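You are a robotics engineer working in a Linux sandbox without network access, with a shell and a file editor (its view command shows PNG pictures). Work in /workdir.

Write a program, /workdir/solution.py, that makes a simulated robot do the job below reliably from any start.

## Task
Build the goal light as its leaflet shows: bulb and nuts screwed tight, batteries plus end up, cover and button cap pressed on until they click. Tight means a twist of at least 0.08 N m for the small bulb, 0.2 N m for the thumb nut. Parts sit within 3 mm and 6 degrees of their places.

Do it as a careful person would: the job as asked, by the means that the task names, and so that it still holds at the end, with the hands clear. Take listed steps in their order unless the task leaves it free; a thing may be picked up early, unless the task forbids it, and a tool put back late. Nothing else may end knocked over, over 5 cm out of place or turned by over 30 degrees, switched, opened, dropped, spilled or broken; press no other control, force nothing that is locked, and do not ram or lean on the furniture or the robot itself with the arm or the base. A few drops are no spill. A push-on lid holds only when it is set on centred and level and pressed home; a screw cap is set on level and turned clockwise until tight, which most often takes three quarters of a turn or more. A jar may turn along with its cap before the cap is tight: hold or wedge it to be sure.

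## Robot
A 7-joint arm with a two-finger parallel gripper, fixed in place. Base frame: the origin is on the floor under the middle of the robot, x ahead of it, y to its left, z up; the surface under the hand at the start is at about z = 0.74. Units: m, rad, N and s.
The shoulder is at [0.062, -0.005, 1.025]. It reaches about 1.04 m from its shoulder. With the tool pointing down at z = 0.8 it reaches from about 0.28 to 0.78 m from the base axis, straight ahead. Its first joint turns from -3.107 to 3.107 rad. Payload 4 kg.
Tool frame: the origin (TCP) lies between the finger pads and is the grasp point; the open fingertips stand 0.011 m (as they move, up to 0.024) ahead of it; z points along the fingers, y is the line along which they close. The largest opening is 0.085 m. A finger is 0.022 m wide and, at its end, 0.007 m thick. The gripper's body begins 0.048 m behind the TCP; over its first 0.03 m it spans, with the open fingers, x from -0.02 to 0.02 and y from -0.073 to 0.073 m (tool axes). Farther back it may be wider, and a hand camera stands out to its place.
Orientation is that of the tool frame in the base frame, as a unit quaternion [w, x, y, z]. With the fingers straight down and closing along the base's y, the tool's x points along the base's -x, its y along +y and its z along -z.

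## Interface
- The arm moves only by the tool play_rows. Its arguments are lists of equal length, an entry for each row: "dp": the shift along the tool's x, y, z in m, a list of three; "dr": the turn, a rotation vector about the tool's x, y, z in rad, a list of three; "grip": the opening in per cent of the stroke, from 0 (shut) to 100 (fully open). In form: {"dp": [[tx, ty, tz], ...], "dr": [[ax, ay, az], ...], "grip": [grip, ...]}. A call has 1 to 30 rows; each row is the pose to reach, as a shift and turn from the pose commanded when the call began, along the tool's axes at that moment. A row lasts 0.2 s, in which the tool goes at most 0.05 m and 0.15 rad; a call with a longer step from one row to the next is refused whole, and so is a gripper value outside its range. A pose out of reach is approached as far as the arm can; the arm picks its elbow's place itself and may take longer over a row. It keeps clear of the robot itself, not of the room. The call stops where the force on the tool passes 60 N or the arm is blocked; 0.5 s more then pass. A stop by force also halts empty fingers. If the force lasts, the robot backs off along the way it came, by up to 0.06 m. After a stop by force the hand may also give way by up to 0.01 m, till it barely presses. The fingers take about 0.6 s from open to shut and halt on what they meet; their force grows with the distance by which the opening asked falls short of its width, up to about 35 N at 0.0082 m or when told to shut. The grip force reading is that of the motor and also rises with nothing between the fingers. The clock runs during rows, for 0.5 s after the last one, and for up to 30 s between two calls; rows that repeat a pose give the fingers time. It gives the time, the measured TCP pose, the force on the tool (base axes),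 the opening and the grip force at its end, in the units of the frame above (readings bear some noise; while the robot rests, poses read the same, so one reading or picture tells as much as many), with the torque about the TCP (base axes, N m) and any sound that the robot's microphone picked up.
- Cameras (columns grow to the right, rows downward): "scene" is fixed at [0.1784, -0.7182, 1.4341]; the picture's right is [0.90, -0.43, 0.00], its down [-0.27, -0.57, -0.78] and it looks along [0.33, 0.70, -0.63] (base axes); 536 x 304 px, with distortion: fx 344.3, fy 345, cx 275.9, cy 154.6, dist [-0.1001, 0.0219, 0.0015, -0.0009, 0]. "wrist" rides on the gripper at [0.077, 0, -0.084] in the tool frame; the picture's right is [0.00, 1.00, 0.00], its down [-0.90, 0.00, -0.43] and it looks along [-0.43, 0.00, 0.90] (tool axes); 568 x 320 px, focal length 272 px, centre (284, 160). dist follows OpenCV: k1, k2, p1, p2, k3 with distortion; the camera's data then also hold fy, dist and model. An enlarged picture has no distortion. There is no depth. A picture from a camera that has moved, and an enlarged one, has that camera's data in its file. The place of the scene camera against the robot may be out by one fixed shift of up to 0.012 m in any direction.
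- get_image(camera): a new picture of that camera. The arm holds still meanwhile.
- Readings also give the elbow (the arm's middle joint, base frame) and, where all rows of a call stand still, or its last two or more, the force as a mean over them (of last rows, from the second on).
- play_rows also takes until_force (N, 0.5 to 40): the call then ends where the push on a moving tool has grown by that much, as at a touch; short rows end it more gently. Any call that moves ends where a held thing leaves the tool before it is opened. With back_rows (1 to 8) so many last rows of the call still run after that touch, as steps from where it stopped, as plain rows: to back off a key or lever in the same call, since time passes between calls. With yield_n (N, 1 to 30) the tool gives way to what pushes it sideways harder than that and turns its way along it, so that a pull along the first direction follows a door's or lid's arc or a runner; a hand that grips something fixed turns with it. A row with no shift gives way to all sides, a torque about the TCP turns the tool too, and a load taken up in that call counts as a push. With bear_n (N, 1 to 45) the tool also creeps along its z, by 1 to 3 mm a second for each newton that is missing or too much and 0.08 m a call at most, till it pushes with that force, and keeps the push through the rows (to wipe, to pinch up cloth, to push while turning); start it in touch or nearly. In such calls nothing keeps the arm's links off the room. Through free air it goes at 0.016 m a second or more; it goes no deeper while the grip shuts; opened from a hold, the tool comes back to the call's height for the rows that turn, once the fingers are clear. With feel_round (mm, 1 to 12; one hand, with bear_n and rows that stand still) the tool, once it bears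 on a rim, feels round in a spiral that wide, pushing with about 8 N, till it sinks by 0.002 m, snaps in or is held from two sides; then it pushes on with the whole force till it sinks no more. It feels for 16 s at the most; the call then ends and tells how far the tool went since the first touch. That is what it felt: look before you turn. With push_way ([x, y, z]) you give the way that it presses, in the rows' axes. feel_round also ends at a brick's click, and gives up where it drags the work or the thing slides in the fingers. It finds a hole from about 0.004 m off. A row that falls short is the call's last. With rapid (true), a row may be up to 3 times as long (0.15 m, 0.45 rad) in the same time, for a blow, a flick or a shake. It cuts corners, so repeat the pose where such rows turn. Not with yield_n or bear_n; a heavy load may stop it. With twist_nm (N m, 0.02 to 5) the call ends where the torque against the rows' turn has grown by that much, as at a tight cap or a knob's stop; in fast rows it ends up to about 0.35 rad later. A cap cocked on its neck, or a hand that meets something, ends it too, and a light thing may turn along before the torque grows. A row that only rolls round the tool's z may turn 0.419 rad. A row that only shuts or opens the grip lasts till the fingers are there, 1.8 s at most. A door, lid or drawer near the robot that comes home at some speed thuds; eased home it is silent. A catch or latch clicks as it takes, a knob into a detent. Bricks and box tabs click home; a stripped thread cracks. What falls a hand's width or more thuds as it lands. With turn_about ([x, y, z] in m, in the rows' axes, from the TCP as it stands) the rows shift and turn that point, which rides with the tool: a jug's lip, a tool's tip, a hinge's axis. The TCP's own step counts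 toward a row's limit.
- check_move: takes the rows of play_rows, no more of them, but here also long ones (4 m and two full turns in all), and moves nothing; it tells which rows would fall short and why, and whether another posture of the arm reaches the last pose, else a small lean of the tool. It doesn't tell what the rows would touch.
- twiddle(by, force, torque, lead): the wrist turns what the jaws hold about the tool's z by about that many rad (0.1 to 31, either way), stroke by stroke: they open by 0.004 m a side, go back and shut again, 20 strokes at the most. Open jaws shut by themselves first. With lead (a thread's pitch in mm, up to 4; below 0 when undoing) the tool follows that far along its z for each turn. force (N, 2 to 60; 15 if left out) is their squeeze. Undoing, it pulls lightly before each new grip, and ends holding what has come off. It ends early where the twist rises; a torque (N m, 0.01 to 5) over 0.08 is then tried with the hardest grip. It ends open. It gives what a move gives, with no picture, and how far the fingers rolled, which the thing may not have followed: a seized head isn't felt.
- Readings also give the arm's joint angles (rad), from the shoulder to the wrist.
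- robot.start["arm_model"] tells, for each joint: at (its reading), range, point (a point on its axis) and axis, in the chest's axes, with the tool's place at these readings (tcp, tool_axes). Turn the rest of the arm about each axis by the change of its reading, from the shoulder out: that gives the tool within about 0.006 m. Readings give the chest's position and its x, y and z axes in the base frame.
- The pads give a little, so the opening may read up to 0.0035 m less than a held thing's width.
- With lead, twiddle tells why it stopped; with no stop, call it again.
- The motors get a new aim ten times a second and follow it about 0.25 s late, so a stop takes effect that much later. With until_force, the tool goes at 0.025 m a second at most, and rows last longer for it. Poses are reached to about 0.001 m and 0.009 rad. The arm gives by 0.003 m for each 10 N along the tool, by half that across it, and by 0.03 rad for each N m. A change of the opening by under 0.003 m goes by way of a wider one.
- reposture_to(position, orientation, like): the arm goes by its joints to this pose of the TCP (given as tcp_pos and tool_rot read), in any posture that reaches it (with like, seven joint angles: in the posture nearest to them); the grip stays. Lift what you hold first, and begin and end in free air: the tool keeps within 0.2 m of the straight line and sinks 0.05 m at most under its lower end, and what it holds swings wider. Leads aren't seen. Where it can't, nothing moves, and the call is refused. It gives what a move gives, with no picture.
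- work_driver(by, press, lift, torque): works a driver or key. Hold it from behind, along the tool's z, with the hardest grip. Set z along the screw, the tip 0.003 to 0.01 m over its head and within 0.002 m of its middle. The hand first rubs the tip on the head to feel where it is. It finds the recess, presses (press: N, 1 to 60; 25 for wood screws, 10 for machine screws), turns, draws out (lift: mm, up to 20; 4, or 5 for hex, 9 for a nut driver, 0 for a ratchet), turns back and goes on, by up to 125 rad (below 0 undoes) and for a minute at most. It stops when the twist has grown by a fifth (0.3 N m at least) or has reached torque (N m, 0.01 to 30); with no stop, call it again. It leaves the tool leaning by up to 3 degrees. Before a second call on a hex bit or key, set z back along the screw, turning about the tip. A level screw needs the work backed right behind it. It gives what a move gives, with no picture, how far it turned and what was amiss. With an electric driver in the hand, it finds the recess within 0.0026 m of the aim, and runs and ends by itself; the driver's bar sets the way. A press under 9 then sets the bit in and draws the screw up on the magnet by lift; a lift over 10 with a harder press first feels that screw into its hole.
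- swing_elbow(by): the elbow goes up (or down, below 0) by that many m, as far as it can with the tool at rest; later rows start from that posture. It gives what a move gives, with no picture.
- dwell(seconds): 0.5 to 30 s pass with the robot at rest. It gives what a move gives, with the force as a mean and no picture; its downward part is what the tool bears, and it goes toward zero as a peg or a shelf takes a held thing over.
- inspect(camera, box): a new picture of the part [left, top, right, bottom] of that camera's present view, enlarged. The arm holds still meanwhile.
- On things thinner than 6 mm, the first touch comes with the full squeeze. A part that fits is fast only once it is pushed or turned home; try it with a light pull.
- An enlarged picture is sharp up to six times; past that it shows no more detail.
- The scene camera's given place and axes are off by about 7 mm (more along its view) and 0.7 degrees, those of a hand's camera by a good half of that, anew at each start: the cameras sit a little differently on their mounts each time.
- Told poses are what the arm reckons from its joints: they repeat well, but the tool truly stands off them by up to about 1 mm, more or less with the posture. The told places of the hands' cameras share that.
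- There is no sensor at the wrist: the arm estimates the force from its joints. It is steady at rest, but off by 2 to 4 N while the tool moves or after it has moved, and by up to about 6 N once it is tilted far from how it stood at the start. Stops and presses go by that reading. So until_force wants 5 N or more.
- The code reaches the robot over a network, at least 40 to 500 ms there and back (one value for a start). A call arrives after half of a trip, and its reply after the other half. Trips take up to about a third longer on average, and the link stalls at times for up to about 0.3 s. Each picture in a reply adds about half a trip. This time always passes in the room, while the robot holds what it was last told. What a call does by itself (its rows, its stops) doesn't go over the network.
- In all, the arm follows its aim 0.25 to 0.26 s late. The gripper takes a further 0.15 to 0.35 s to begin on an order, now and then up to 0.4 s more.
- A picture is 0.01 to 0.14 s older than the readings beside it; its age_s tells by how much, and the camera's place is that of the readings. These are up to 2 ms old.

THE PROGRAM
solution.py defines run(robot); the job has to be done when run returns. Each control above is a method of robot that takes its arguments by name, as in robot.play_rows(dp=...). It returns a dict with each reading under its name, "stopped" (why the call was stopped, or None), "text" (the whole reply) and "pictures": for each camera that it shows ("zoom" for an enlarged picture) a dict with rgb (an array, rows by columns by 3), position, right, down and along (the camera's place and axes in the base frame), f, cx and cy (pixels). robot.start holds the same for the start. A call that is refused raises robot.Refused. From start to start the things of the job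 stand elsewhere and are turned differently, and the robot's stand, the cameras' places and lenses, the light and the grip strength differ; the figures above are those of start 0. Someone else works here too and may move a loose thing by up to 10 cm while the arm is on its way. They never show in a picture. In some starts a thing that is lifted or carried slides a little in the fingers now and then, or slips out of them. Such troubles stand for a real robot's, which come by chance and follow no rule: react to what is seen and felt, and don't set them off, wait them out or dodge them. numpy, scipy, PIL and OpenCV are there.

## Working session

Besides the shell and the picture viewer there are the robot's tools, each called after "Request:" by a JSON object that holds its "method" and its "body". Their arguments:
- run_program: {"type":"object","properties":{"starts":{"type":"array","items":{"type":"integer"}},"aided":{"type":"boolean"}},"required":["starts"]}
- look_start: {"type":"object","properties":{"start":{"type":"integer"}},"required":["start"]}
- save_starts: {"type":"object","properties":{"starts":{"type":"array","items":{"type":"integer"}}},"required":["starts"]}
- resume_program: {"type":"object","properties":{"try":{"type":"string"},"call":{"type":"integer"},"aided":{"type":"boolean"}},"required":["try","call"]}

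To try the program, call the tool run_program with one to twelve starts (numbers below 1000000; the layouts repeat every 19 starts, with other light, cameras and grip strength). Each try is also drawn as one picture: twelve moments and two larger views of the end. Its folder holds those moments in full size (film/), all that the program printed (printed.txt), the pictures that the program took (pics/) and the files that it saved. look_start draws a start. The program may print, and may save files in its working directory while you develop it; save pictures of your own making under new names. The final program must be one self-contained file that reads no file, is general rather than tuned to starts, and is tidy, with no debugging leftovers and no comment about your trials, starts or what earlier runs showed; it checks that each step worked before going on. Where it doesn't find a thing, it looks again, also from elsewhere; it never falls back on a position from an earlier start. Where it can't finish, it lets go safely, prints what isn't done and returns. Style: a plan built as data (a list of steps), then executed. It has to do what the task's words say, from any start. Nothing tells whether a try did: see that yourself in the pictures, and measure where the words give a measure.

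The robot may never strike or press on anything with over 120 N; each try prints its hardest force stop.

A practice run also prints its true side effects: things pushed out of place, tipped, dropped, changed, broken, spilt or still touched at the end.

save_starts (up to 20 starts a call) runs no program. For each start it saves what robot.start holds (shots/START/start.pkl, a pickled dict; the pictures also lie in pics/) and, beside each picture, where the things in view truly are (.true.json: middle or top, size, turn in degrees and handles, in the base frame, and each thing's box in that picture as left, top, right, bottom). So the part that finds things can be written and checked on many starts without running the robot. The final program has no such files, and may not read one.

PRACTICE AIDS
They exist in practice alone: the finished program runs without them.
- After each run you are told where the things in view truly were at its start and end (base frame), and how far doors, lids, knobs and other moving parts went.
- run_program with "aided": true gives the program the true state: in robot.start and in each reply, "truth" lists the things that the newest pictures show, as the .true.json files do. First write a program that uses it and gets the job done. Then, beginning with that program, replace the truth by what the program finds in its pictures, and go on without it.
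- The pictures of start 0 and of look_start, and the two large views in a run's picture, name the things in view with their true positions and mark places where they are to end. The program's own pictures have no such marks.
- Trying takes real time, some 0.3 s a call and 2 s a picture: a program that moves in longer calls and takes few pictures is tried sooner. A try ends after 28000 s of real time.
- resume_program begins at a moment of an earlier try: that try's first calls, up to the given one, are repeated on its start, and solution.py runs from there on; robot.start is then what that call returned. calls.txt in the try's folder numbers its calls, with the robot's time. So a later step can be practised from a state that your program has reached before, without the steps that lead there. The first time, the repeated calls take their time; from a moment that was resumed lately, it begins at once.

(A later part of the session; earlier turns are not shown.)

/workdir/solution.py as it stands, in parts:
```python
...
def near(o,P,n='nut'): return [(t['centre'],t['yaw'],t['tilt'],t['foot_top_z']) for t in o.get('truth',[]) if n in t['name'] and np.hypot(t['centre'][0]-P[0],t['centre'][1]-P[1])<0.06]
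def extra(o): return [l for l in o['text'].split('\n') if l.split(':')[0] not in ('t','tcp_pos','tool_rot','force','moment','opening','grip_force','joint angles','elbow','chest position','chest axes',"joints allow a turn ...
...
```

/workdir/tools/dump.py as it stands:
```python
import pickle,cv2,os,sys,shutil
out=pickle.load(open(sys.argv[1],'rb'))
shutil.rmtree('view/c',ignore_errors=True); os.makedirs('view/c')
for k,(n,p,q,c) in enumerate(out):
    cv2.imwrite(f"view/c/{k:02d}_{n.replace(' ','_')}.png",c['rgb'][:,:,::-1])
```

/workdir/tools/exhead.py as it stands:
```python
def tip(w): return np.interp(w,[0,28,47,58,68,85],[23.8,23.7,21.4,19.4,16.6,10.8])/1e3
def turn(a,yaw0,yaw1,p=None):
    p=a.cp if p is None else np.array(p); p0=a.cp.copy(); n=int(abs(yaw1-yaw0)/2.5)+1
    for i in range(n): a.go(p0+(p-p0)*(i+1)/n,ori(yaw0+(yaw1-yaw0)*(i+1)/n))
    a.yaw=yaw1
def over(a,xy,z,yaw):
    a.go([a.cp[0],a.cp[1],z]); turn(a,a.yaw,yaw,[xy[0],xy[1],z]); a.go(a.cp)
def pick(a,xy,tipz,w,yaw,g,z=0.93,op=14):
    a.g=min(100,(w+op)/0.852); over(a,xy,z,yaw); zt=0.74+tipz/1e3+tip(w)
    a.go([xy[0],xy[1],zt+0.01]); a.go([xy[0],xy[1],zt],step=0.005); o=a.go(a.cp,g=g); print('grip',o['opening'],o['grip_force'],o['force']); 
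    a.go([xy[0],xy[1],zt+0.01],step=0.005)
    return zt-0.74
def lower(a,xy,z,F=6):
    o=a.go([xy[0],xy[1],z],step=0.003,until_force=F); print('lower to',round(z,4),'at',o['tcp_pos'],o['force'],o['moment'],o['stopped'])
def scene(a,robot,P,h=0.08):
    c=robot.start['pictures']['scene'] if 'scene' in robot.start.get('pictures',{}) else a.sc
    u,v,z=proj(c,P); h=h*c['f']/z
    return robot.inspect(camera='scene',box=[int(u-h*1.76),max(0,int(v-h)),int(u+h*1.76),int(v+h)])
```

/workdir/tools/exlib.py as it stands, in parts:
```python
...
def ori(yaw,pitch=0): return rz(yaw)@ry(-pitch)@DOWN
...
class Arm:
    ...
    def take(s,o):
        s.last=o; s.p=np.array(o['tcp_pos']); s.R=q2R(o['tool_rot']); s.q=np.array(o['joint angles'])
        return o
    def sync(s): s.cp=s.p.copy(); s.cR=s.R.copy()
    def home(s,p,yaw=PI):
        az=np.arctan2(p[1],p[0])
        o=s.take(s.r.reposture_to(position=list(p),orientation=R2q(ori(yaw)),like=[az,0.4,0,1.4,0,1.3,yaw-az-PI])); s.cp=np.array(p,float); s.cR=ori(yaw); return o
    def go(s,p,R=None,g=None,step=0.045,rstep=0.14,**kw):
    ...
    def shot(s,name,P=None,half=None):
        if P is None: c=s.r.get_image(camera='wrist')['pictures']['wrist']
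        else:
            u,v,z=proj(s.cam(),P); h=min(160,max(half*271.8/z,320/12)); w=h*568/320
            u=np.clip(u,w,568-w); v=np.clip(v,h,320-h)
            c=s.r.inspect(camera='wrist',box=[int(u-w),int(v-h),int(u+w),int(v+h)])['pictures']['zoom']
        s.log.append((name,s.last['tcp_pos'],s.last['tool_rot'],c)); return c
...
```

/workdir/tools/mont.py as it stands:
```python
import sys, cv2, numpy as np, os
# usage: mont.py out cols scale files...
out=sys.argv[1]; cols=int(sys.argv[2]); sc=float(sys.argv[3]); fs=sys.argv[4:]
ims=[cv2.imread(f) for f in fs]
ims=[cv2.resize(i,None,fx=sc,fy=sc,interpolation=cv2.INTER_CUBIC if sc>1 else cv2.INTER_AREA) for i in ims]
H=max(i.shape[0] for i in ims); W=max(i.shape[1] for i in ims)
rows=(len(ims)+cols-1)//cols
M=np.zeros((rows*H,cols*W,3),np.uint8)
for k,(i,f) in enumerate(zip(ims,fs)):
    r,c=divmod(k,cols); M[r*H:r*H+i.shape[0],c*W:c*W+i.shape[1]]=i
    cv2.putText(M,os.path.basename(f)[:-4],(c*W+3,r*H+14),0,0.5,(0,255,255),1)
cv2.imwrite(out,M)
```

Request:
{"method": "resume_program", "body": {"try": "010_start0", "call": 87, "aided": true}}

```text
start 0: the program ran to its end; ended at 675 s after 137 calls; force stops 0; side effects: none; picture: runs/012_start0/film.png
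truly, at the start (base frame, m): lamp reflector middle [0.457, 0.15, 0.768], turned 130.0 degrees; red lens middle [0.65, 0.234, 0.786], turned 146.0 degrees; wire guard middle [0.408, 0.259, 0.798], turned -2.0 degrees; blue battery middle [0.394, -0.018, 0.765], turned -57.0 degrees; blue battery middle [0.419, -0.07, 0.765], turned 151.0 degrees; small bulb middle [0.696, 0.01, 0.764], turned -66.0 degrees; thumb nut middle [0.546, -0.294, 0.747], turned 96.0 degrees; thumb nut middle [0.458, 0.014, 0.747], turned -93.0 degrees; battery cover middle [0.634, -0.392, 0.758], turned 118.0 degrees; yellow button cap middle [0.418, -0.319, 0.749], turned 132.0 degrees; bulb rest middle [0.535, 0.185, 0.749], turned -90.0 degrees; goal light base middle [0.57, -0.013, 0.769], turned -90.0 degrees
truly, at the end (base frame, m): red lens middle [0.571, 0.035, 0.814], turned 146.0 degrees; wire guard middle [0.57, 0.035, 0.826], turned 89.0 degrees; thumb nut middle [0.546, -0.294, 0.747], turned 96.0 degrees; battery cover middle [0.603, -0.107, 0.812], turned 90.0 degrees; yellow button cap middle [0.538, -0.107, 0.782], turned 136.0 degrees; goal light base middle [0.57, -0.012, 0.769], turned -90.0 degrees; bulb rest middle [0.535, 0.185, 0.749], turned -90.0 degrees; goal light leaflet middle [0.875, -0.046, 0.873], turned -85.0 degrees; tiny puck middle [0.535, -0.46, 0.745], turned -90.0 degrees; neck spring middle [0.55, -0.535, 0.855], turned to 0.0 degrees (shut 0.0, open 10.0); goalie body middle [0.544, -0.535, 0.786], turned -90.0 degrees
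truly, parts that move: neck spring turns from 0 (shut) to 10 (open) degrees: 0 at the start, 0 to 0 on the way, 0 at the end
7 35.7 [0.7, 0.7, 0.8]
["stopped in row 5: the force on the tool changed by as much as was asked; the commanded pose now lies on the row's line, as far along as the tool got"]
SYNC
lower to 0.8217 at [0.601, -0.1245, 0.8534] [-0.8, 0.7, 2.7] [-0.24, -0.04, 0.16] stopped in row 5: the force on the tool changed by as much as was asked; the commanded pose now lies on the row's line, as far along as the tool got
[([0.6, -0.091, 0.795], -77.0, 0, [0.77, 0.82]), ([0.601, -0.123, 0.822], 124.0, 1, [0.796, 0.847])]
[([0.6, -0.091, 0.795], -77.0, 0, [0.77, 0.82]), ([0.599, -0.123, 0.795], 122.0, 0, [0.77, 0.82])]
grip 0.0468 34.6 [-0.2, 1.0, 1.2]
["stopped in row 12: the force on the tool changed by as much as was asked; the commanded pose now lies on the row's line, as far along as the tool got"]
SYNC
lower to 0.8055 at [0.6021, -0.1078, 0.8329] [0.7, 1.0, 1.3] [-0.25, 0.15, -0.04] stopped in row 12: the force on the tool changed by as much as was asked; the commanded pose now lies on the row's line, as far along as the tool got
[([0.602, -0.107, 0.817], 90.0, 1, [0.798, 0.835])]
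8 616.6 [0.6024, -0.1078, 0.8327] [-1.6, 1.6, 7.3] [([0.602, -0.107, 0.816], 90.0, 1, [0.797, 0.835])] []
14 619.6 [0.6025, -0.1078, 0.8326] [-2.7, 1.7, 13.7] [([0.602, -0.107, 0.816], 90.0, 1, [0.797, 0.835])] []
20 622.5 [0.6026, -0.1079, 0.8325] [-4.4, 1.6, 20.8] [([0.602, -0.107, 0.816], 90.0, 1, [0.797, 0.835])] []
30 625.5 [0.603, -0.1083, 0.8319] [-6.9, 2.0, 29.3] [([0.603, -0.107, 0.816], 90.0, 2, [0.796, 0.835])] []
SYNC
grip 0.0396 34.4 [0.0, 0.2, 0.7]
["stopped in row 6: the force on the tool changed by as much as was asked; the commanded pose now lies on the row's line, as far along as the tool got"]
SYNC
lower to 0.7912 at [0.5402, -0.1073, 0.8059] [-0.9, 0.0, 1.1] [0.03, -0.26, -0.02] stopped in row 6: the force on the tool changed by as much as was asked; the commanded pose now lies on the row's line, as far along as the tool got
[([0.539, -0.108, 0.789], 132.0, 0, [0.78, 0.798])]
8 659.7 [0.5403, -0.1069, 0.8053] [-3.1, 3.8, 8.1] [([0.538, -0.107, 0.788], 132.0, 0, [0.779, 0.797])] []
14 662.7 [0.5397, -0.1065, 0.7977] [-5.4, 4.1, 13.6] [([0.538, -0.107, 0.781], 132.0, 0, [0.772, 0.79])] ['heard: snap']
20 665.7 [0.5397, -0.1065, 0.7977] [-6.4, 3.5, 18.4] [([0.538, -0.107, 0.781], 132.0, 0, [0.772, 0.79])] []
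30 668.7 [0.5421, -0.1065, 0.7907] [-6.5, 5.2, 30.6] [([0.538, -0.107, 0.781], 136.0, 0, [0.772, 0.79])] []
SYNC
[([0.538, -0.107, 0.782], 136.0, 0, [0.773, 0.791])]
```

```bash
cd /workdir; cut -c1-330 runs/012_start0/printed.txt | grep -v SYNC; python3 tools/dump.py runs/012_start0/close.pkl;  python3 tools/mont.py view/a.png 4 0.8 view/c/*.png
```

```text
grip 0.0259 34.5 [1.4, 1.8, 0.9]
["stopped in row 7: the force on the tool changed by as much as was asked; the commanded pose now lies on the row's line, as far along as the tool got"]
lower to 0.7947 at [0.5707, 0.1051, 0.8046] [-1.1, 1.1, -1.0] [-0.5, -0.28, 0.14] stopped in row 7: the force on the tool changed by as much as was asked; the commanded pose now lies on the row's line, as far along as the tool got
0 302.9 [0.5711, 0.1041, 0.8048] 0.486 0.0257 11.1 [-2.8, -1.7, 0.3] [-0.34, -0.32, -0.11] [([0.57, 0.105, 0.785], -130.0, 0, [0.778, 0.793])] [([0.57, -0.013, 0.769], -90.0, 0, [0.74, 0.798])] []
1 313.2 [0.5706, 0.1043, 0.8049] 0.486 0.0259 13.9 [-3.6, 0.1, 0.1] [-0.29, -0.04, -0.2] [([0.57, 0.105, 0.785], 60.0, 0, [0.777, 0.792])] [([0.57, -0.013, 0.769], -90.0, 0, [0.74, 0.798])] []
2 323.1 [0.5703, 0.1046, 0.8048] 0.489 0.0257 11.5 [-3.1, 1.4, 0.3] [-0.29, -0.05, 0.1] [([0.57, 0.105, 0.784], -102.0, 0, [0.777, 0.792])] [([0.57, -0.013, 0.769], -90.0, 0, [0.74, 0.798])] []
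3 332.9 [0.5706, 0.1038, 0.8038] 0.484 0.0259 13.2 [-2.3, -0.5, -0.2] [-0.24, -0.21, -0.18] [([0.57, 0.105, 0.784], 90.0, 0, [0.776, 0.791])] [([0.57, -0.013, 0.769], -90.0, 0, [0.74, 0.798])] []
4 343.0 [0.5706, 0.1044, 0.8042] 0.491 0.0252 10.8 [-3.0, -0.9, 1.0] [-0.2, 0.01, -0.06] [([0.57, 0.105, 0.783], -74.0, 0, [0.776, 0.791])] [([0.57, -0.013, 0.769], -90.0, 0, [0.74, 0.798])] []
5 352.9 [0.5709, 0.1041, 0.8046] 0.484 0.0259 13.2 [-2.9, -0.7, -0.1] [-0.04, -0.06, -0.05] [([0.57, 0.105, 0.783], 113.0, 0, [0.775, 0.79])] [([0.57, -0.013, 0.769], -90.0, 0, [0.74, 0.798])] []
6 363.0 [0.5707, 0.1043, 0.8046] 0.487 0.0257 10.4 [-1.9, -1.1, 0.1] [-0.29, 0.18, -0.04] [([0.57, 0.105, 0.782], -54.0, 0, [0.775, 0.79])] [([0.57, -0.013, 0.769], -90.0, 0, [0.74, 0.798])] []
7 373.2 [0.5707, 0.1041, 0.8048] 0.491 0.0259 11.0 [-3.3, 0.3, 1.4] [-0.23, -0.22, -0.14] [([0.57, 0.105, 0.782], 142.0, 0, [0.774, 0.789])] [([0.57, -0.013, 0.769], -90.0, 0, [0.74, 0.798])] []
8 382.8 [0.5708, 0.1039, 0.8047] 0.484 0.0257 10.4 [-2.3, 2.1, 0.1] [-0.56, 0.16, 0.0] [([0.57, 0.105, 0.781], -21.0, 0, [0.774, 0.789])] [([0.57, -0.013, 0.769], -90.0, 0, [0.74, 0.798])] []
9 392.1 [0.5706, 0.1038, 0.8048] 0.489 0.0259 13.1 [-3.6, -1.0, 0.5] [0.11, -0.23, -0.05] [([0.57, 0.105, 0.781], 174.0, 0, [0.773, 0.788])] [([0.57, -0.013, 0.769], -90.0, 0, [0.74, 0.798])] []
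10 401.6 [0.5708, 0.1038, 0.8044] 0.49 0.0257 10.8 [-2.9, 0.5, 1.6] [-0.4, -0.12, -0.03] [([0.57, 0.105, 0.78], 17.0, 0, [0.773, 0.788])] [([0.57, -0.013, 0.769], -90.0, 0, [0.74, 0.798])] []
11 411.7 [0.5706, 0.1039, 0.8046] 0.491 0.0259 13.0 [-1.4, -1.6, 0.7] [-0.18, -0.06, 0.08] [([0.57, 0.105, 0.78], -154.0, 0, [0.772, 0.787])] [([0.57, -0.013, 0.769], -90.0, 0, [0.74, 0.798])] []
12 422.0 [0.5698, 0.1044, 0.8049] 0.491 0.0252 10.9 [-2.4, 1.6, 0.6] [-0.46, 0.08, -0.3] [([0.569, 0.105, 0.78], 46.0, 0, [0.772, 0.787])] [([0.57, -0.013, 0.769], -90.0, 0, [0.74, 0.798])] []
13 431.7 [0.5704, 0.1045, 0.8043] 0.491 0.0252 9.5 [-3.2, -0.2, 1.1] [-0.26, -0.05, -0.11] [([0.57, 0.105, 0.779], 12.0, 0, [0.772, 0.787])] [([0.57, -0.012, 0.769], -90.0, 0, [0.74, 0.798])] []
14 441.2 [0.5708, 0.1047, 0.8047] 0.491 0.0257 11.2 [-1.9, 0.0, 0.0] [-0.25, -0.12, -0.02] [([0.57, 0.105, 0.779], 9.0, 0, [0.772, 0.787])] [([0.57, -0.012, 0.769], -90.0, 0, [0.74, 0.798])] []
15 452.4 [0.5714, 0.1037, 0.805] 0.484 0.0257 10.6 [-1.3, -2.3, -0.9] [-0.04, -0.18, -0.29] [([0.571, 0.105, 0.779], 9.0, 0, [0.772, 0.787])] [([0.57, -0.012, 0.769], -90.0, 0, [0.74, 0.798])] []
0.25 467.2 [0.5706, 0.1053, 0.8028] 0.391 0.035 2 [([0.571, 0.105, 0.779], 7.0, 0, [0.772, 0.787])] [([0.57, -0.012, 0.769], -90.0, 0, [0.74, 0.798])] ['stopped: the twist at the wrist rose to the torque asked for']
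0.35 483.1 [0.5712, 0.1041, 0.8029] 0.184 0.157 2 [([0.571, 0.105, 0.779], -1.0, 0, [0.772, 0.787])] [([0.57, -0.012, 0.769], -90.0, 0, [0.74, 0.798])] ['stopped: the twist at the wrist rose to the torque asked for']
0.5 493.9 [0.5707, 0.1052, 0.8032] -0.406 0.908 1 [([0.571, 0.105, 0.779], -2.0, 0, [0.772, 0.787])] [([0.57, -0.012, 0.769], -90.0, 0, [0.74, 0.798])] []
0.7 505.0 [0.5703, 0.1042, 0.8033] -0.416 0.908 1 [([0.571, 0.105, 0.779], -3.0, 0, [0.772, 0.787])] [([0.57, -0.012, 0.769], -90.0, 0, [0.74, 0.798])] []
1.0 516.5 [0.5708, 0.1049, 0.8028] -0.41 0.908 1 [([0.571, 0.105, 0.779], -3.0, 0, [0.772, 0.787])] [([0.57, -0.012, 0.769], -90.0, 0, [0.74, 0.798])] []
1.5 526.9 [0.5707, 0.1049, 0.8036] -0.406 0.908 1 [([0.571, 0.105, 0.779], -4.0, 0, [0.772, 0.787])] [([0.57, -0.012, 0.769], -90.0, 0, [0.74, 0.798])] []
grip 0.0257 34.8 [-1.2, 0.5, 0.6]
["stopped in row 6: the force on the tool changed by as much as was asked; the commanded pose now lies on the row's line, as far along as the tool got"]
lower to 0.8217 at [0.6009, -0.0904, 0.8538] [-0.6, 0.6, 1.4] [-0.02, -0.18, 0.04] stopped in row 6: the force on the tool changed by as much as was asked; the commanded pose now lies on the row's line, as far along as the tool got
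[([0.6, -0.092, 0.822], -84.0, 0, [0.797, 0.847])]
[([0.6, -0.091, 0.795], -77.0, 0, [0.77, 0.82])]
grip 0.0257 35.7 [0.7, 0.7, 0.8]
["stopped in row 5: the force on the tool changed by as much as was asked; the commanded pose now lies on the row's line, as far along as the tool got"]
lower to 0.8217 at [0.601, -0.1245, 0.8534] [-0.8, 0.7, 2.7] [-0.24, -0.04, 0.16] stopped in row 5: the force on the tool changed by as much as was asked; the commanded pose now lies on the row's line, as far along as the tool got
[([0.6, -0.091, 0.795], -77.0, 0, [0.77, 0.82]), ([0.601, -0.123, 0.822], 124.0, 1, [0.796, 0.847])]
[([0.6, -0.091, 0.795], -77.0, 0, [0.77, 0.82]), ([0.599, -0.123, 0.795], 122.0, 0, [0.77, 0.82])]
grip 0.0468 34.6 [-0.2, 1.0, 1.2]
["stopped in row 12: the force on the tool changed by as much as was asked; the commanded pose now lies on the row's line, as far along as the tool got"]
lower to 0.8055 at [0.6021, -0.1078, 0.8329] [0.7, 1.0, 1.3] [-0.25, 0.15, -0.04] stopped in row 12: the force on the tool changed by as much as was asked; the commanded pose now lies on the row's line, as far along as the tool got
[([0.602, -0.107, 0.817], 90.0, 1, [0.798, 0.835])]
8 616.6 [0.6024, -0.1078, 0.8327] [-1.6, 1.6, 7.3] [([0.602, -0.107, 0.816], 90.0, 1, [0.797, 0.835])] []
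14 619.6 [0.6025, -0.1078, 0.8326] [-2.7, 1.7, 13.7] [([0.602, -0.107, 0.816], 90.0, 1, [0.797, 0.835])] []
20 622.5 [0.6026, -0.1079, 0.8325] [-4.4, 1.6, 20.8] [([0.602, -0.107, 0.816], 90.0, 1, [0.797, 0.835])] []
30 625.5 [0.603, -0.1083, 0.8319] [-6.9, 2.0, 29.3] [([0.603, -0.107, 0.816], 90.0, 2, [0.796, 0.835])] []
grip 0.0396 34.4 [0.0, 0.2, 0.7]
["stopped in row 6: the force on the tool changed by as much as was asked; the commanded pose now lies on the row's line, as far along as the tool got"]
lower to 0.7912 at [0.5402, -0.1073, 0.8059] [-0.9, 0.0, 1.1] [0.03, -0.26, -0.02] stopped in row 6: the force on the tool changed by as much as was asked; the commanded pose now lies on the row's line, as far along as the tool got
[([0.539, -0.108, 0.789], 132.0, 0, [0.78, 0.798])]
8 659.7 [0.5403, -0.1069, 0.8053] [-3.1, 3.8, 8.1] [([0.538, -0.107, 0.788], 132.0, 0, [0.779, 0.797])] []
14 662.7 [0.5397, -0.1065, 0.7977] [-5.4, 4.1, 13.6] [([0.538, -0.107, 0.781], 132.0, 0, [0.772, 0.79])] ['heard: snap']
20 665.7 [0.5397, -0.1065, 0.7977] [-6.4, 3.5, 18.4] [([0.538, -0.107, 0.781], 132.0, 0, [0.772, 0.79])] []
30 668.7 [0.5421, -0.1065, 0.7907] [-6.5, 5.2, 30.6] [([0.538, -0.107, 0.781], 136.0, 0, [0.772, 0.79])] []
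[([0.538, -0.107, 0.782], 136.0, 0, [0.773, 0.791])]
```

View /workdir/view/a.png

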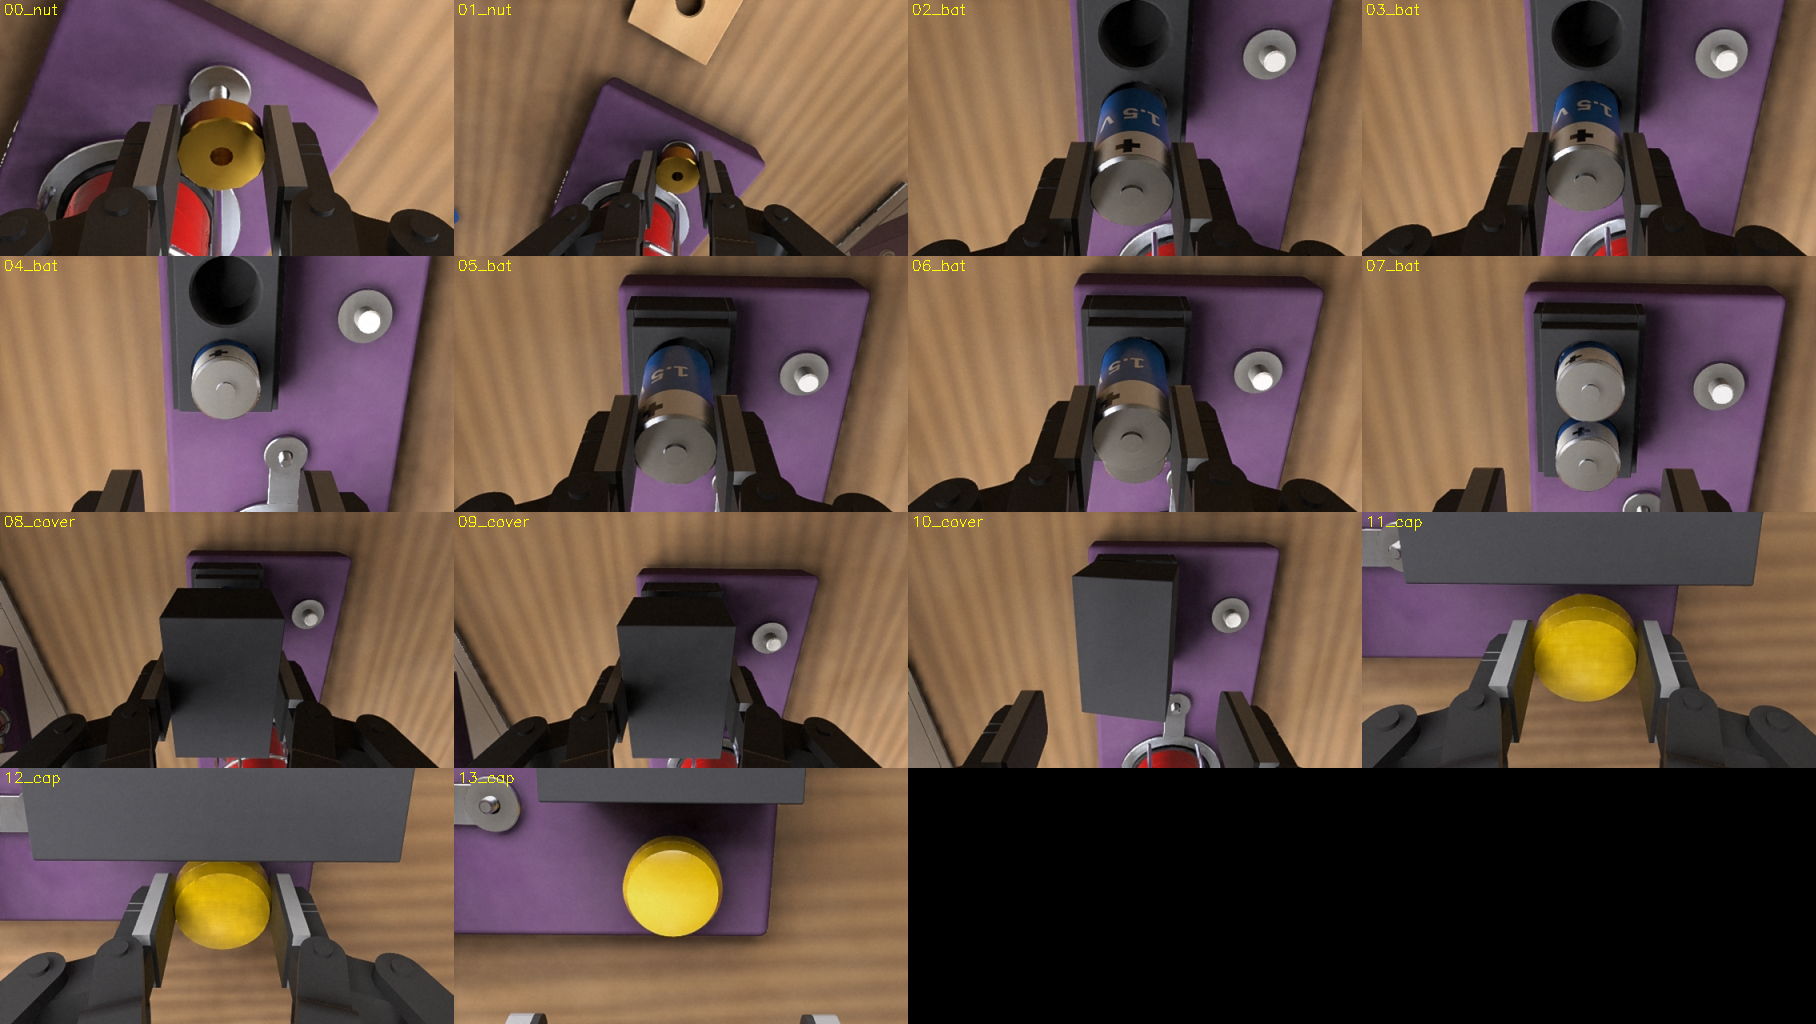

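```bash
cd /workdir; python3 - <<'EOF'
s=open('/tmp/t2.py').read(); open('tools/exhead.py','a').write(s[:s.index('def run')])
EOF
cat > /tmp/t2.py <<'EOF'
def feel(a,robot,P,n,F,w,rows=3):
    t=a.last['t']; o=a.take(robot.play_rows(dp=[[0,0,0]]*rows,dr=[[0,0,0]]*rows,grip=[a.g]*rows,bear_n=F,**(dict(feel_round=w) if w else {})))
    print('FEEL',n,F,w,round(o['t']-t,1),o['tcp_pos'],o['force'],near(o,P,n),extra(o)); a.sync()
def run(robot):
    a=Arm(robot); S=np.array([0.5712,0.0347]); a.yaw=PI; a.g=60; a.cR=ori(PI)
    P=S+[0,0.07]; y0=1.5*PI; w=0.49
    h=pick(a,(0.4595,0.014),3,25.4,PI,0,z=0.95); over(a,P+[.0015,.001],0.93,y0+w); a.go([*a.cp[:2],0.783+h]); a.shot('nut',[*P,0.79],0.04); lower(a,a.cp[:2],0.768+h); feel(a,robot,P,'nut',8,3)
    for k in range(2):
        d=[2*w*i/3 for i in (1,2,3,3,2,1,0,0)]*3; g=[26,26,26,38,38,38,38,26]*3
        o=a.take(robot.play_rows(dp=[[0,0,0]]*24,dr=[[0,0,t] for t in d],grip=g)); print(near(o,P))
    a.go(a.cp,g=45); a.go(a.cp+[0,0,0.12])
    for B,P,d,w in (((0.3957,-0.018),S+[0.03,-0.1255],(.0015,0),3),((0.4207,-0.070),S+[0.03,-0.1585],(0,-.0025),4)):
        h=pick(a,B,33,26.2,PI*0.65,0,z=0.94); over(a,P+d,0.94,PI/2); a.go([*(P+d),0.802+h]); a.shot('bat',[*P,0.81],0.05); feel(a,robot,P,'batt',10,w)
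        a.go(a.cp,g=45); a.go(a.cp+[0,0,0.06]); a.shot('bat',[*P,0.81],0.05); print(near(a.go(a.cp),P,'batt'))
    P=S+[0.03,-0.142]; d=(-.0015,.001)
    h=pick(a,(0.6356,-0.3923),14,46.4,np.radians(118.3),0,z=0.94); over(a,P+d,0.94,PI/2); a.go([*(P+d),0.825+h]); a.shot('cover',[*P,0.83],0.07); lower(a,P+d,0.77+h); feel(a,robot,P,'cover',20,3); a.shot('cover',[*P,0.81],0.07)
    a.go(a.cp,g=75); a.go([*P,0.87]); a.go(a.cp,g=0); a.shot('cover',[*P,0.81],0.07)
    o=a.go([*P,0.83],step=0.003,until_force=6); print(o['tcp_pos'],extra(o))
    for F in (12,20,30,40): feel(a,robot,P,'cover',F,0,6)
    a.go(a.cp+[0,0,0.05],g=80); a.shot('cover',[*P,0.81],0.07)
    P=S+[-0.032,-0.142]; d=(.0015,.0015)
    h=pick(a,(0.420,-0.319),4,40,PI,0,z=0.94); over(a,P+d,0.94,PI); a.go([*(P+d),0.784+h]); a.shot('cap',[*P,0.79],0.05); feel(a,robot,P,'cap',18,3)
    a.go(a.cp,g=65); a.go(a.cp+[0,0,0.14]); a.shot('cap',[*P,0.79],0.05); print(near(a.go(a.cp),P,'cap'))
    pickle.dump(a.log,open('close.pkl','wb'))
EOF
cat tools/exlib.py tools/exhead.py /tmp/t2.py > solution.py
```

```text
(no output)
```

Request:
{"method": "resume_program", "body": {"try": "010_start0", "call": 87, "aided": true}}

```text
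start 0: the program ran to its end; ended at 477 s after 96 calls; force stops 0; side effects: none; picture: runs/013_start0/film.png
truly, at the start (base frame, m): lamp reflector middle [0.457, 0.15, 0.768], turned 130.0 degrees; red lens middle [0.65, 0.234, 0.786], turned 146.0 degrees; wire guard middle [0.408, 0.259, 0.798], turned -2.0 degrees; blue battery middle [0.394, -0.018, 0.765], turned -57.0 degrees; blue battery middle [0.419, -0.07, 0.765], turned 151.0 degrees; small bulb middle [0.696, 0.01, 0.764], turned -66.0 degrees; thumb nut middle [0.546, -0.294, 0.747], turned 96.0 degrees; thumb nut middle [0.458, 0.014, 0.747], turned -93.0 degrees; battery cover middle [0.634, -0.392, 0.758], turned 118.0 degrees; yellow button cap middle [0.418, -0.319, 0.749], turned 132.0 degrees; bulb rest middle [0.535, 0.185, 0.749], turned -90.0 degrees; goal light base middle [0.57, -0.013, 0.769], turned -90.0 degrees
truly, at the end (base frame, m): red lens middle [0.568, 0.034, 0.814], turned 147.0 degrees; wire guard middle [0.568, 0.034, 0.826], turned 90.0 degrees; thumb nut middle [0.546, -0.294, 0.747], turned 96.0 degrees; thumb nut middle [0.568, 0.104, 0.785], turned 50.0 degrees; battery cover middle [0.593, -0.102, 0.816], turned 91.0 degrees; yellow button cap middle [0.538, -0.108, 0.781], turned 133.0 degrees; goal light base middle [0.569, -0.013, 0.769], turned -89.0 degrees; bulb rest middle [0.535, 0.185, 0.749], turned -90.0 degrees; goal light leaflet middle [0.875, -0.046, 0.873], turned -85.0 degrees; tiny puck middle [0.535, -0.46, 0.745], turned -90.0 degrees; neck spring middle [0.55, -0.535, 0.855], turned to 0.0 degrees (shut 0.0, open 10.0)
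truly, parts that move: neck spring turns from 0 (shut) to 10 (open) degrees: 0 at the start, 0 to 0 on the way, 0 at the end
ouch: [-0.0055, -0.0001, -0.028]', 'stopped in row 3: it sank and bears again, or is held from two sides; the commanded pose is now the measured one']
[([0.6, -0.091, 0.795], -84.0, 0, [0.77, 0.82])]
grip 0.0257 35.3 [-0.4, 1.3, 1.4]
FEEL batt 10 4 5.2 [0.6, -0.1252, 0.8264] [-0.8, 0.8, 0.6] [([0.6, -0.091, 0.795], -84.0, 0, [0.77, 0.82]), ([0.6, -0.124, 0.795], 124.0, 1, [0.77, 0.82])] ['the tool went since the first touch: [-0.0008, 0.0001, -0.0267]', 'stopped in row 3: it sank and bears again, or is held from two sides; the commanded pose is now the measured one']
[([0.6, -0.091, 0.795], -84.0, 0, [0.77, 0.82]), ([0.6, -0.124, 0.795], 124.0, 0, [0.77, 0.82])]
grip 0.0468 34.7 [-0.8, 1.9, 0.1]
["stopped in row 12: the force on the tool changed by as much as was asked; the commanded pose now lies on the row's line, as far along as the tool got"]
SYNC
lower to 0.8055 at [0.6006, -0.1062, 0.8337] [-0.4, -0.9, 2.0] [0.06, -0.08, -0.01] stopped in row 12: the force on the tool changed by as much as was asked; the commanded pose now lies on the row's line, as far along as the tool got
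FEEL cover 20 3 7.5 [0.5929, -0.1038, 0.8334] [-1.4, -2.0, 9.2] [([0.593, -0.102, 0.816], 91.0, 1, [0.797, 0.836])] ['the tool went since the first touch: [-0.0078, 0.0025, -0.0001]']
SYNC
["stopped in row 5: the force on the tool changed by as much as was asked; the commanded pose now lies on the row's line, as far along as the tool got"]
SYNC
[0.6015, -0.106, 0.8592] ["stopped in row 5: the force on the tool changed by as much as was asked; the commanded pose now lies on the row's line, as far along as the tool got"]
FEEL cover 12 0 2.2 [0.6021, -0.1067, 0.8585] [0.0, 0.6, 12.0] [([0.594, -0.102, 0.816], 91.0, 0, [0.798, 0.835])] []
FEEL cover 20 0 2.1 [0.6022, -0.1068, 0.8585] [-2.3, 0.0, 19.8] [([0.594, -0.102, 0.816], 91.0, 0, [0.798, 0.835])] []
FEEL cover 30 0 2.2 [0.6023, -0.1068, 0.8584] [-5.9, 1.6, 30.6] [([0.594, -0.102, 0.816], 91.0, 0, [0.798, 0.835])] []
FEEL cover 40 0 2.3 [0.6023, -0.1068, 0.8584] [-9.4, 1.8, 39.8] [([0.594, -0.102, 0.816], 91.0, 0, [0.798, 0.835])] []
SYNC
grip 0.0396 34.4 [0.2, 0.8, -0.8]
FEEL cap 18 3 7.3 [0.5378, -0.1076, 0.7989] [1.6, 0.8, 1.7] [([0.538, -0.108, 0.781], 133.0, 0, [0.772, 0.79])] ['the tool went since the first touch: [-0.003, -0.0021, -0.0089]', 'heard: snap', 'stopped in row 3: it sank and bears again, or is held from two sides; the commanded pose is now the measured one']
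[([0.538, -0.108, 0.781], 133.0, 0, [0.772, 0.79])]
```

```bash
cd /workdir; cut -c1-430 runs/013_start0/printed.txt | grep -v SYNC | head -22
```

```text
grip 0.0259 34.5 [1.4, 1.8, 0.9]
["stopped in row 4: the force on the tool changed by as much as was asked; the commanded pose now lies on the row's line, as far along as the tool got"]
lower to 0.7947 at [0.5724, 0.1057, 0.8058] [0.0, 1.2, 1.5] [-0.28, -0.15, 0.11] stopped in row 4: the force on the tool changed by as much as was asked; the commanded pose now lies on the row's line, as far along as the tool got
FEEL nut 8 3 11.7 [0.5672, 0.1048, 0.8038] [-4.7, -0.1, 2.6] [([0.568, 0.104, 0.785], 24.0, 0, [0.778, 0.793])] ['the tool went since the first touch: [-0.0055, -0.0009, -0.0017]', 'stopped in row 3: it sank and bears again, or is held from two sides; the commanded pose is now the measured one']
[([0.568, 0.104, 0.785], -134.0, 0, [0.778, 0.793])]
[([0.568, 0.104, 0.785], 50.0, 0, [0.777, 0.792])]
grip 0.0259 34.8 [-0.9, 0.3, -0.1]
FEEL batt 10 3 9.3 [0.5997, -0.0913, 0.8263] [-1.2, 0.9, 0.4] [([0.6, -0.09, 0.795], -84.0, 1, [0.77, 0.821])] ['the tool went since the first touch: [-0.0055, -0.0001, -0.028]', 'stopped in row 3: it sank and bears again, or is held from two sides; the commanded pose is now the measured one']
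[([0.6, -0.091, 0.795], -84.0, 0, [0.77, 0.82])]
grip 0.0257 35.3 [-0.4, 1.3, 1.4]
FEEL batt 10 4 5.2 [0.6, -0.1252, 0.8264] [-0.8, 0.8, 0.6] [([0.6, -0.091, 0.795], -84.0, 0, [0.77, 0.82]), ([0.6, -0.124, 0.795], 124.0, 1, [0.77, 0.82])] ['the tool went since the first touch: [-0.0008, 0.0001, -0.0267]', 'stopped in row 3: it sank and bears again, or is held from two sides; the commanded pose is now the measured one']
[([0.6, -0.091, 0.795], -84.0, 0, [0.77, 0.82]), ([0.6, -0.124, 0.795], 124.0, 0, [0.77, 0.82])]
grip 0.0468 34.7 [-0.8, 1.9, 0.1]
["stopped in row 12: the force on the tool changed by as much as was asked; the commanded pose now lies on the row's line, as far along as the tool got"]
lower to 0.8055 at [0.6006, -0.1062, 0.8337] [-0.4, -0.9, 2.0] [0.06, -0.08, -0.01] stopped in row 12: the force on the tool changed by as much as was asked; the commanded pose now lies on the row's line, as far along as the tool got
FEEL cover 20 3 7.5 [0.5929, -0.1038, 0.8334] [-1.4, -2.0, 9.2] [([0.593, -0.102, 0.816], 91.0, 1, [0.797, 0.836])] ['the tool went since the first touch: [-0.0078, 0.0025, -0.0001]']
["stopped in row 5: the force on the tool changed by as much as was asked; the commanded pose now lies on the row's line, as far along as the tool got"]
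[0.6015, -0.106, 0.8592] ["stopped in row 5: the force on the tool changed by as much as was asked; the commanded pose now lies on the row's line, as far along as the tool got"]
FEEL cover 12 0 2.2 [0.6021, -0.1067, 0.8585] [0.0, 0.6, 12.0] [([0.594, -0.102, 0.816], 91.0, 0, [0.798, 0.835])] []
FEEL cover 20 0 2.1 [0.6022, -0.1068, 0.8585] [-2.3, 0.0, 19.8] [([0.594, -0.102, 0.816], 91.0, 0, [0.798, 0.835])] []
FEEL cover 30 0 2.2 [0.6023, -0.1068, 0.8584] [-5.9, 1.6, 30.6] [([0.594, -0.102, 0.816], 91.0, 0, [0.798, 0.835])] []
FEEL cover 40 0 2.3 [0.6023, -0.1068, 0.8584] [-9.4, 1.8, 39.8] [([0.594, -0.102, 0.816], 91.0, 0, [0.798, 0.835])] []
```

```bash
cd /workdir; cat > /tmp/t2.py <<'EOF'
def run(robot):
    a=Arm(robot); a.home([0.6,-0.1,1.0]); a.yaw=PI
    def e(tag): print(tag,((a.p-a.cp)*1e3).round(1).tolist(),(Rot.from_matrix(a.R@a.cR.T).as_rotvec()*1e3).round(0).astype(int).tolist(),end=' | ')
    for yaw in (PI/2,PI):
        over(a,[0.6,-0.1],0.97,yaw); e('over'); print()
        a.go(a.cp-[0,0,0.05],step=0.02); e('down'); a.go(a.cp); e('rest'); print()
        for k in range(6): a.go(a.cp-[0,0,0.003],step=0.002); e('z')
        print()
        for d in ((.3,0),(.3,0),(.3,0),(.3,0),(-.5,0),(-.5,0),(-.5,0),(0,.4),(0,.4),(0,.4),(0,-.5),(0,-.5),(0,-.5)):
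            a.go(a.cp+[d[0]/1e3,d[1]/1e3,0]); e(str(d))
        print()
        for k in range(4):
            a.go(a.cp+[0,0,0.004],step=0.004); e('up'); a.go(a.cp-[0,0,0.004],step=0.002,until_force=5); e('dn')
        print()
        for k in range(4): a.go(a.cp); e('rest')
        print(a.last['t'])
EOF
cat tools/exlib.py tools/exhead.py /tmp/t2.py > solution.py
```

```text
(no output)
```

Request:
{"method": "run_program", "body": {"starts": [0,6], "aided": true}}

```text
start 0: the program ran to its end; ended at 104 s after 73 calls; force stops 0; side effects: none; picture: runs/014_start0/film.png
truly, at the start (base frame, m): lamp reflector middle [0.457, 0.15, 0.768], turned 130.0 degrees; red lens middle [0.65, 0.234, 0.786], turned 146.0 degrees; wire guard middle [0.408, 0.259, 0.798], turned -2.0 degrees; blue battery middle [0.394, -0.018, 0.765], turned -57.0 degrees; blue battery middle [0.419, -0.07, 0.765], turned 151.0 degrees; small bulb middle [0.696, 0.01, 0.764], turned -66.0 degrees; thumb nut middle [0.546, -0.294, 0.747], turned 96.0 degrees; thumb nut middle [0.458, 0.014, 0.747], turned -93.0 degrees; battery cover middle [0.634, -0.392, 0.758], turned 118.0 degrees; yellow button cap middle [0.418, -0.319, 0.749], turned 132.0 degrees; bulb rest middle [0.535, 0.185, 0.749], turned -90.0 degrees; goal light base middle [0.57, -0.013, 0.769], turned -90.0 degrees
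truly, at the end (base frame, m): lamp reflector middle [0.457, 0.15, 0.768], turned 130.0 degrees; red lens middle [0.65, 0.234, 0.786], turned 146.0 degrees; wire guard middle [0.408, 0.259, 0.798], turned -2.0 degrees; blue battery middle [0.394, -0.018, 0.765], turned -57.0 degrees; blue battery middle [0.419, -0.07, 0.765], turned 151.0 degrees; small bulb middle [0.696, 0.01, 0.764], turned -66.0 degrees; thumb nut middle [0.546, -0.294, 0.747], turned 96.0 degrees; thumb nut middle [0.458, 0.014, 0.747], turned -93.0 degrees; battery cover middle [0.634, -0.392, 0.758], turned 118.0 degrees; yellow button cap middle [0.418, -0.319, 0.749], turned 132.0 degrees; goal light base middle [0.57, -0.013, 0.769], turned -90.0 degrees; goal light leaflet middle [0.875, -0.046, 0.873], turned -85.0 degrees; bulb rest middle [0.535, 0.185, 0.749], turned -90.0 degrees; tiny puck middle [0.535, -0.46, 0.745], turned -90.0 degrees; neck spring middle [0.55, -0.535, 0.855], turned to 0.0 degrees (shut 0.0, open 10.0)
truly, parts that move: neck spring turns from 0 (shut) to 10 (open) degrees: 0 at the start, 0 to 0 on the way, 0 at the end
over [-0.1, 0.3, -0.1] [3, 0, -1] | 
down [0.5, 0.0, -0.3] [3, 0, -1] | rest [0.4, 0.2, 0.2] [3, 0, -1] | 
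z [0.3, 0.2, -0.6] [3, 0, -1] | z [-0.1, 0.2, -0.3] [3, 0, -1] | z [-0.1, -0.1, 0.1] [3, 0, -1] | z [0.4, -0.3, -0.5] [3, 0, -1] | z [0.3, -0.3, -0.3] [3, 0, -1] | z [0.2, -0.2, -0.1] [3, 0, -1] | 
(0.3, 0) [-0.2, -0.2, -0.3] [3, 0, -1] | (0.3, 0) [-0.5, -0.2, -0.3] [3, 0, -1] | (0.3, 0) [0.4, -0.1, -0.4] [3, 0, -1] | (0.3, 0) [-0.2, -0.5, -0.1] [3, 0, -1] | (-0.5, 0) [0.3, -0.5, -0.1] [3, 0, -1] | (-0.5, 0) [0.0, 0.1, -0.3] [3, 0, -1] | (-0.5, 0) [0.5, 0.1, -0.2] [3, 0, -1] | (0, 0.4) [0.5, -0.3, -0.2] [3, 0, -1] | (0, 0.4) [0.5, -0.7, -0.2] [3, 0, -1] | (0, 0.4) [-0.2, 0.4, -0.1] [3, 0, -1] | (0, -0.5) [0.4, -0.8, 0.1] [3, 0, -1] | (0, -0.5) [0.4, -0.2, 0.0] [3, 0, -1] | (0, -0.5) [0.4, 0.3, 0.0] [3, 0, -1] | 
up [-0.3, 0.0, 0.1] [3, 0, -1] | dn [-0.2, -0.1, 0.0] [3, 0, -1] | up [-0.1, 0.0, -0.2] [3, 0, -1] | dn [-0.1, 0.1, 0.1] [3, 0, -1] | up [0.0, -0.4, 0.2] [3, 0, -1] | dn [-0.2, -0.2, 0.1] [3, 0, -1] | up [-0.3, -0.2, 0.1] [3, 0, -1] | dn [-0.1, -0.4, 0.2] [3, 0, -1] | 
rest [0.0, -0.4, 0.2] [3, 0, -1] | rest [0.0, -0.5, 0.2] [3, 0, -1] | rest [0.0, -0.5, 0.2] [3, 0, -1] | rest [0.0, -0.5, 0.2] [3, 0, -1] | 55.5
over [-0.3, -0.1, 0.2] [4, -2, 0] | 
down [0.4, -0.1, 0.0] [4, 0, 0] | rest [0.3, -0.1, 0.4] [4, -2, 0] | 
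z [0.6, 0.0, -0.3] [4, -2, 0] | z [-0.3, 0.5, -0.4] [4, 0, 0] | z [-0.2, 0.4, 0.5] [4, -2, 0] | z [0.2, 0.4, -0.3] [4, -2, 0] | z [0.3, 0.3, -0.5] [4, 0, 0] | z [0.2, 0.2, 0.4] [4, -2, 0] | 
(0.3, 0) [0.1, 0.1, -0.4] [4, -2, 0] | (0.3, 0) [-0.2, 0.1, -0.3] [4, -2, 0] | (0.3, 0) [0.0, 0.0, -0.7] [4, 0, 0] | (0.3, 0) [-0.3, 0.2, -0.3] [4, -2, 0] | (-0.5, 0) [0.2, 0.2, -0.3] [4, -2, 0] | (-0.5, 0) [0.7, 0.2, -0.3] [4, -2, 0] | (-0.5, 0) [-0.1, -0.4, -0.1] [4, -2, 0] | (0, 0.4) [-0.1, -0.7, -0.3] [4, -2, 0] | (0, 0.4) [0.2, 0.0, 0.0] [4, -2, 0] | (0, 0.4) [0.1, -0.5, -0.1] [4, -2, 0] | (0, -0.5) [0.1, 0.0, 0.0] [4, -2, 0] | (0, -0.5) [0.1, 0.5, 0.0] [4, -2, 0] | (0, -0.5) [0.0, 0.1, -0.3] [4, -2, 0] | 
up [-0.1, 0.0, -0.1] [4, -2, 0] | dn [-0.1, 0.5, 0.1] [4, 0, 0] | up [-0.4, 0.3, 0.1] [4, -2, 0] | dn [-0.3, 0.3, 0.1] [4, 0, 0] | up [-0.2, 0.3, 0.0] [4, -2, 0] | dn [-0.4, 0.5, -0.3] [4, 0, 0] | up [0.1, 0.4, -0.1] [4, -2, 0] | dn [-0.3, 0.4, -0.2] [4, 0, 0] | 
rest [-0.2, 0.4, 0.2] [4, -2, 0] | rest [-0.2, 0.4, 0.1] [4, -2, 0] | rest [-0.2, 0.4, 0.1] [4, -2, 0] | rest [-0.2, 0.4, 0.1] [4, -2, 0] | 104.0

start 6: the program ran to its end; ended at 78 s after 73 calls; force stops 0; side effects: none; picture: runs/014_start6/film.png
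truly, at the start (base frame, m): lamp reflector middle [0.662, 0.235, 0.768], turned 36.0 degrees; red lens middle [0.848, 0.307, 0.786], turned 91.0 degrees; wire guard middle [0.444, 0.227, 0.798], turned -88.0 degrees; blue battery middle [0.722, -0.094, 0.765], turned -130.0 degrees; blue battery middle [0.662, -0.236, 0.765], turned -113.0 degrees; small bulb middle [0.843, 0.14, 0.764], turned 165.0 degrees; thumb nut middle [0.589, -0.298, 0.747], turned -19.0 degrees; thumb nut middle [0.759, -0.372, 0.747], turned 146.0 degrees; battery cover middle [0.672, -0.354, 0.758], turned -71.0 degrees; yellow button cap middle [0.385, -0.273, 0.749], turned 55.0 degrees; goal light base middle [0.62, -0.013, 0.769], turned -90.0 degrees; bulb rest middle [0.585, 0.185, 0.749], turned -90.0 degrees
truly, at the end (base frame, m): lamp reflector middle [0.662, 0.235, 0.768], turned 36.0 degrees; wire guard middle [0.444, 0.227, 0.798], turned -88.0 degrees; blue battery middle [0.722, -0.094, 0.765], turned -130.0 degrees; blue battery middle [0.662, -0.236, 0.765], turned -113.0 degrees; small bulb middle [0.843, 0.14, 0.764], turned 165.0 degrees; thumb nut middle [0.589, -0.298, 0.747], turned -19.0 degrees; thumb nut middle [0.759, -0.372, 0.747], turned 146.0 degrees; battery cover middle [0.672, -0.354, 0.758], turned -71.0 degrees; yellow button cap middle [0.385, -0.273, 0.749], turned 55.0 degrees; goal light base middle [0.62, -0.013, 0.769], turned -90.0 degrees; goal light leaflet middle [0.875, -0.122, 0.873], turned -87.0 degrees; bulb rest middle [0.585, 0.185, 0.749], turned -90.0 degrees; tiny puck middle [0.585, -0.46, 0.745], turned -90.0 degrees; neck spring middle [0.6, -0.535, 0.855], turned to 0.0 degrees (shut 0.0, open 10.0); goalie body middle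 [0.594, -0.535, 0.786], turned -90.0 degrees
truly, parts that move: neck spring turns from 0 (shut) to 10 (open) degrees: 0 at the start, 0 to 0 on the way, 0 at the end
over [0.1, 0.1, -0.1] [4, 1, -3] | 
down [0.2, -0.3, 0.2] [4, 1, -3] | rest [0.0, -0.3, 0.5] [4, 1, -3] | 
z [0.4, 0.0, -0.3] [3, 3, -3] | z [0.0, 0.0, -0.3] [3, 3, -3] | z [0.2, -0.2, 0.4] [3, 3, -3] | z [0.0, -0.3, -0.3] [3, 3, -3] | z [0.2, -0.2, -0.4] [4, 4, -1] | z [0.1, -0.2, -0.1] [4, 4, -1] | 
(0.3, 0) [-0.1, -0.3, 0.1] [4, 1, -3] | (0.3, 0) [-0.4, -0.3, 0.1] [4, 1, -3] | (0.3, 0) [-0.7, -0.3, 0.1] [4, 1, -3] | (0.3, 0) [0.4, 0.0, 0.2] [4, 4, -3] | (-0.5, 0) [-0.4, -0.1, 0.1] [4, 1, -3] | (-0.5, 0) [0.4, 0.1, -0.3] [4, 4, -3] | (-0.5, 0) [0.1, 0.5, -0.2] [4, 1, -1] | (0, 0.4) [0.0, 0.0, -0.1] [4, 1, -3] | (0, 0.4) [0.0, -0.4, -0.2] [4, 1, -3] | (0, 0.4) [0.0, -0.8, -0.2] [4, 1, -3] | (0, -0.5) [0.0, -0.3, -0.2] [4, 1, -3] | (0, -0.5) [0.0, 0.2, -0.2] [4, 1, -3] | (0, -0.5) [-0.4, -0.2, -0.2] [4, 4, -3] | 
up [0.0, -0.3, 0.0] [4, 1, -3] | dn [0.0, -0.2, 0.0] [3, 3, -1] | up [-0.2, -0.1, -0.3] [4, 1, -3] | dn [0.0, -0.1, -0.2] [4, 4, -1] | up [0.0, -0.1, -0.2] [4, 1, -3] | dn [-0.1, 0.0, 0.1] [4, 4, -3] | up [0.0, 0.1, -0.4] [4, 1, -3] | dn [-0.4, 0.0, -0.3] [3, 3, -1] | 
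rest [-0.3, 0.0, -0.1] [4, 1, -3] | rest [-0.3, 0.0, -0.1] [4, 1, -3] | rest [-0.3, 0.0, -0.1] [4, 1, -3] | rest [-0.3, 0.0, -0.1] [4, 1, -3] | 42.2
over [0.0, 0.3, 0.0] [2, -2, 2] | 
down [0.3, 0.3, -0.1] [2, 0, 2] | rest [0.1, 0.3, 0.2] [2, -2, 2] | 
z [0.3, 0.2, -0.3] [2, 0, 2] | z [0.4, 0.1, 0.5] [2, 0, 2] | z [0.0, 0.1, -0.5] [2, 0, 2] | z [0.3, -0.2, -0.2] [2, 0, 2] | z [0.4, 0.2, -0.3] [2, 0, 2] | z [-0.5, 0.3, -0.2] [2, 0, 2] | 
(0.3, 0) [-0.5, 0.1, 0.2] [2, -2, 2] | (0.3, 0) [0.0, -0.4, 0.1] [2, 0, 2] | (0.3, 0) [-0.3, -0.4, 0.1] [2, 0, 2] | (0.3, 0) [-0.5, -0.4, 0.1] [2, 0, 2] | (-0.5, 0) [0.0, -0.4, 0.1] [2, 0, 2] | (-0.5, 0) [-0.4, 0.2, 0.2] [2, -2, 2] | (-0.5, 0) [0.1, 0.2, 0.2] [2, -2, 2] | (0, 0.4) [0.0, -0.2, 0.2] [2, 0, 2] | (0, 0.4) [0.1, -0.6, 0.2] [2, 0, 2] | (0, 0.4) [-0.3, 0.4, 0.5] [2, -2, 2] | (0, -0.5) [-0.3, 0.8, 0.4] [2, 0, 2] | (0, -0.5) [0.2, -0.1, 0.1] [2, 0, 2] | (0, -0.5) [0.2, 0.4, 0.2] [2, 0, 2] | 
up [-0.1, 0.5, 0.2] [2, -2, 2] | dn [0.1, 0.5, -0.2] [2, 0, 2] | up [-0.1, 0.3, 0.3] [2, -2, 2] | dn [-0.1, 0.4, 0.1] [2, 0, 2] | up [0.0, 0.2, 0.2] [2, -2, 2] | dn [0.0, 0.3, -0.1] [2, 0, 2] | up [0.2, 0.1, 0.0] [2, -2, 2] | dn [0.2, 0.0, 0.0] [2, 0, 2] | 
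rest [0.3, 0.0, 0.4] [2, -2, 2] | rest [0.3, 0.0, 0.3] [2, 0, 2] | rest [0.3, 0.0, 0.3] [2, 0, 2] | rest [0.3, 0.0, 0.3] [2, 0, 2] | 77.8
```

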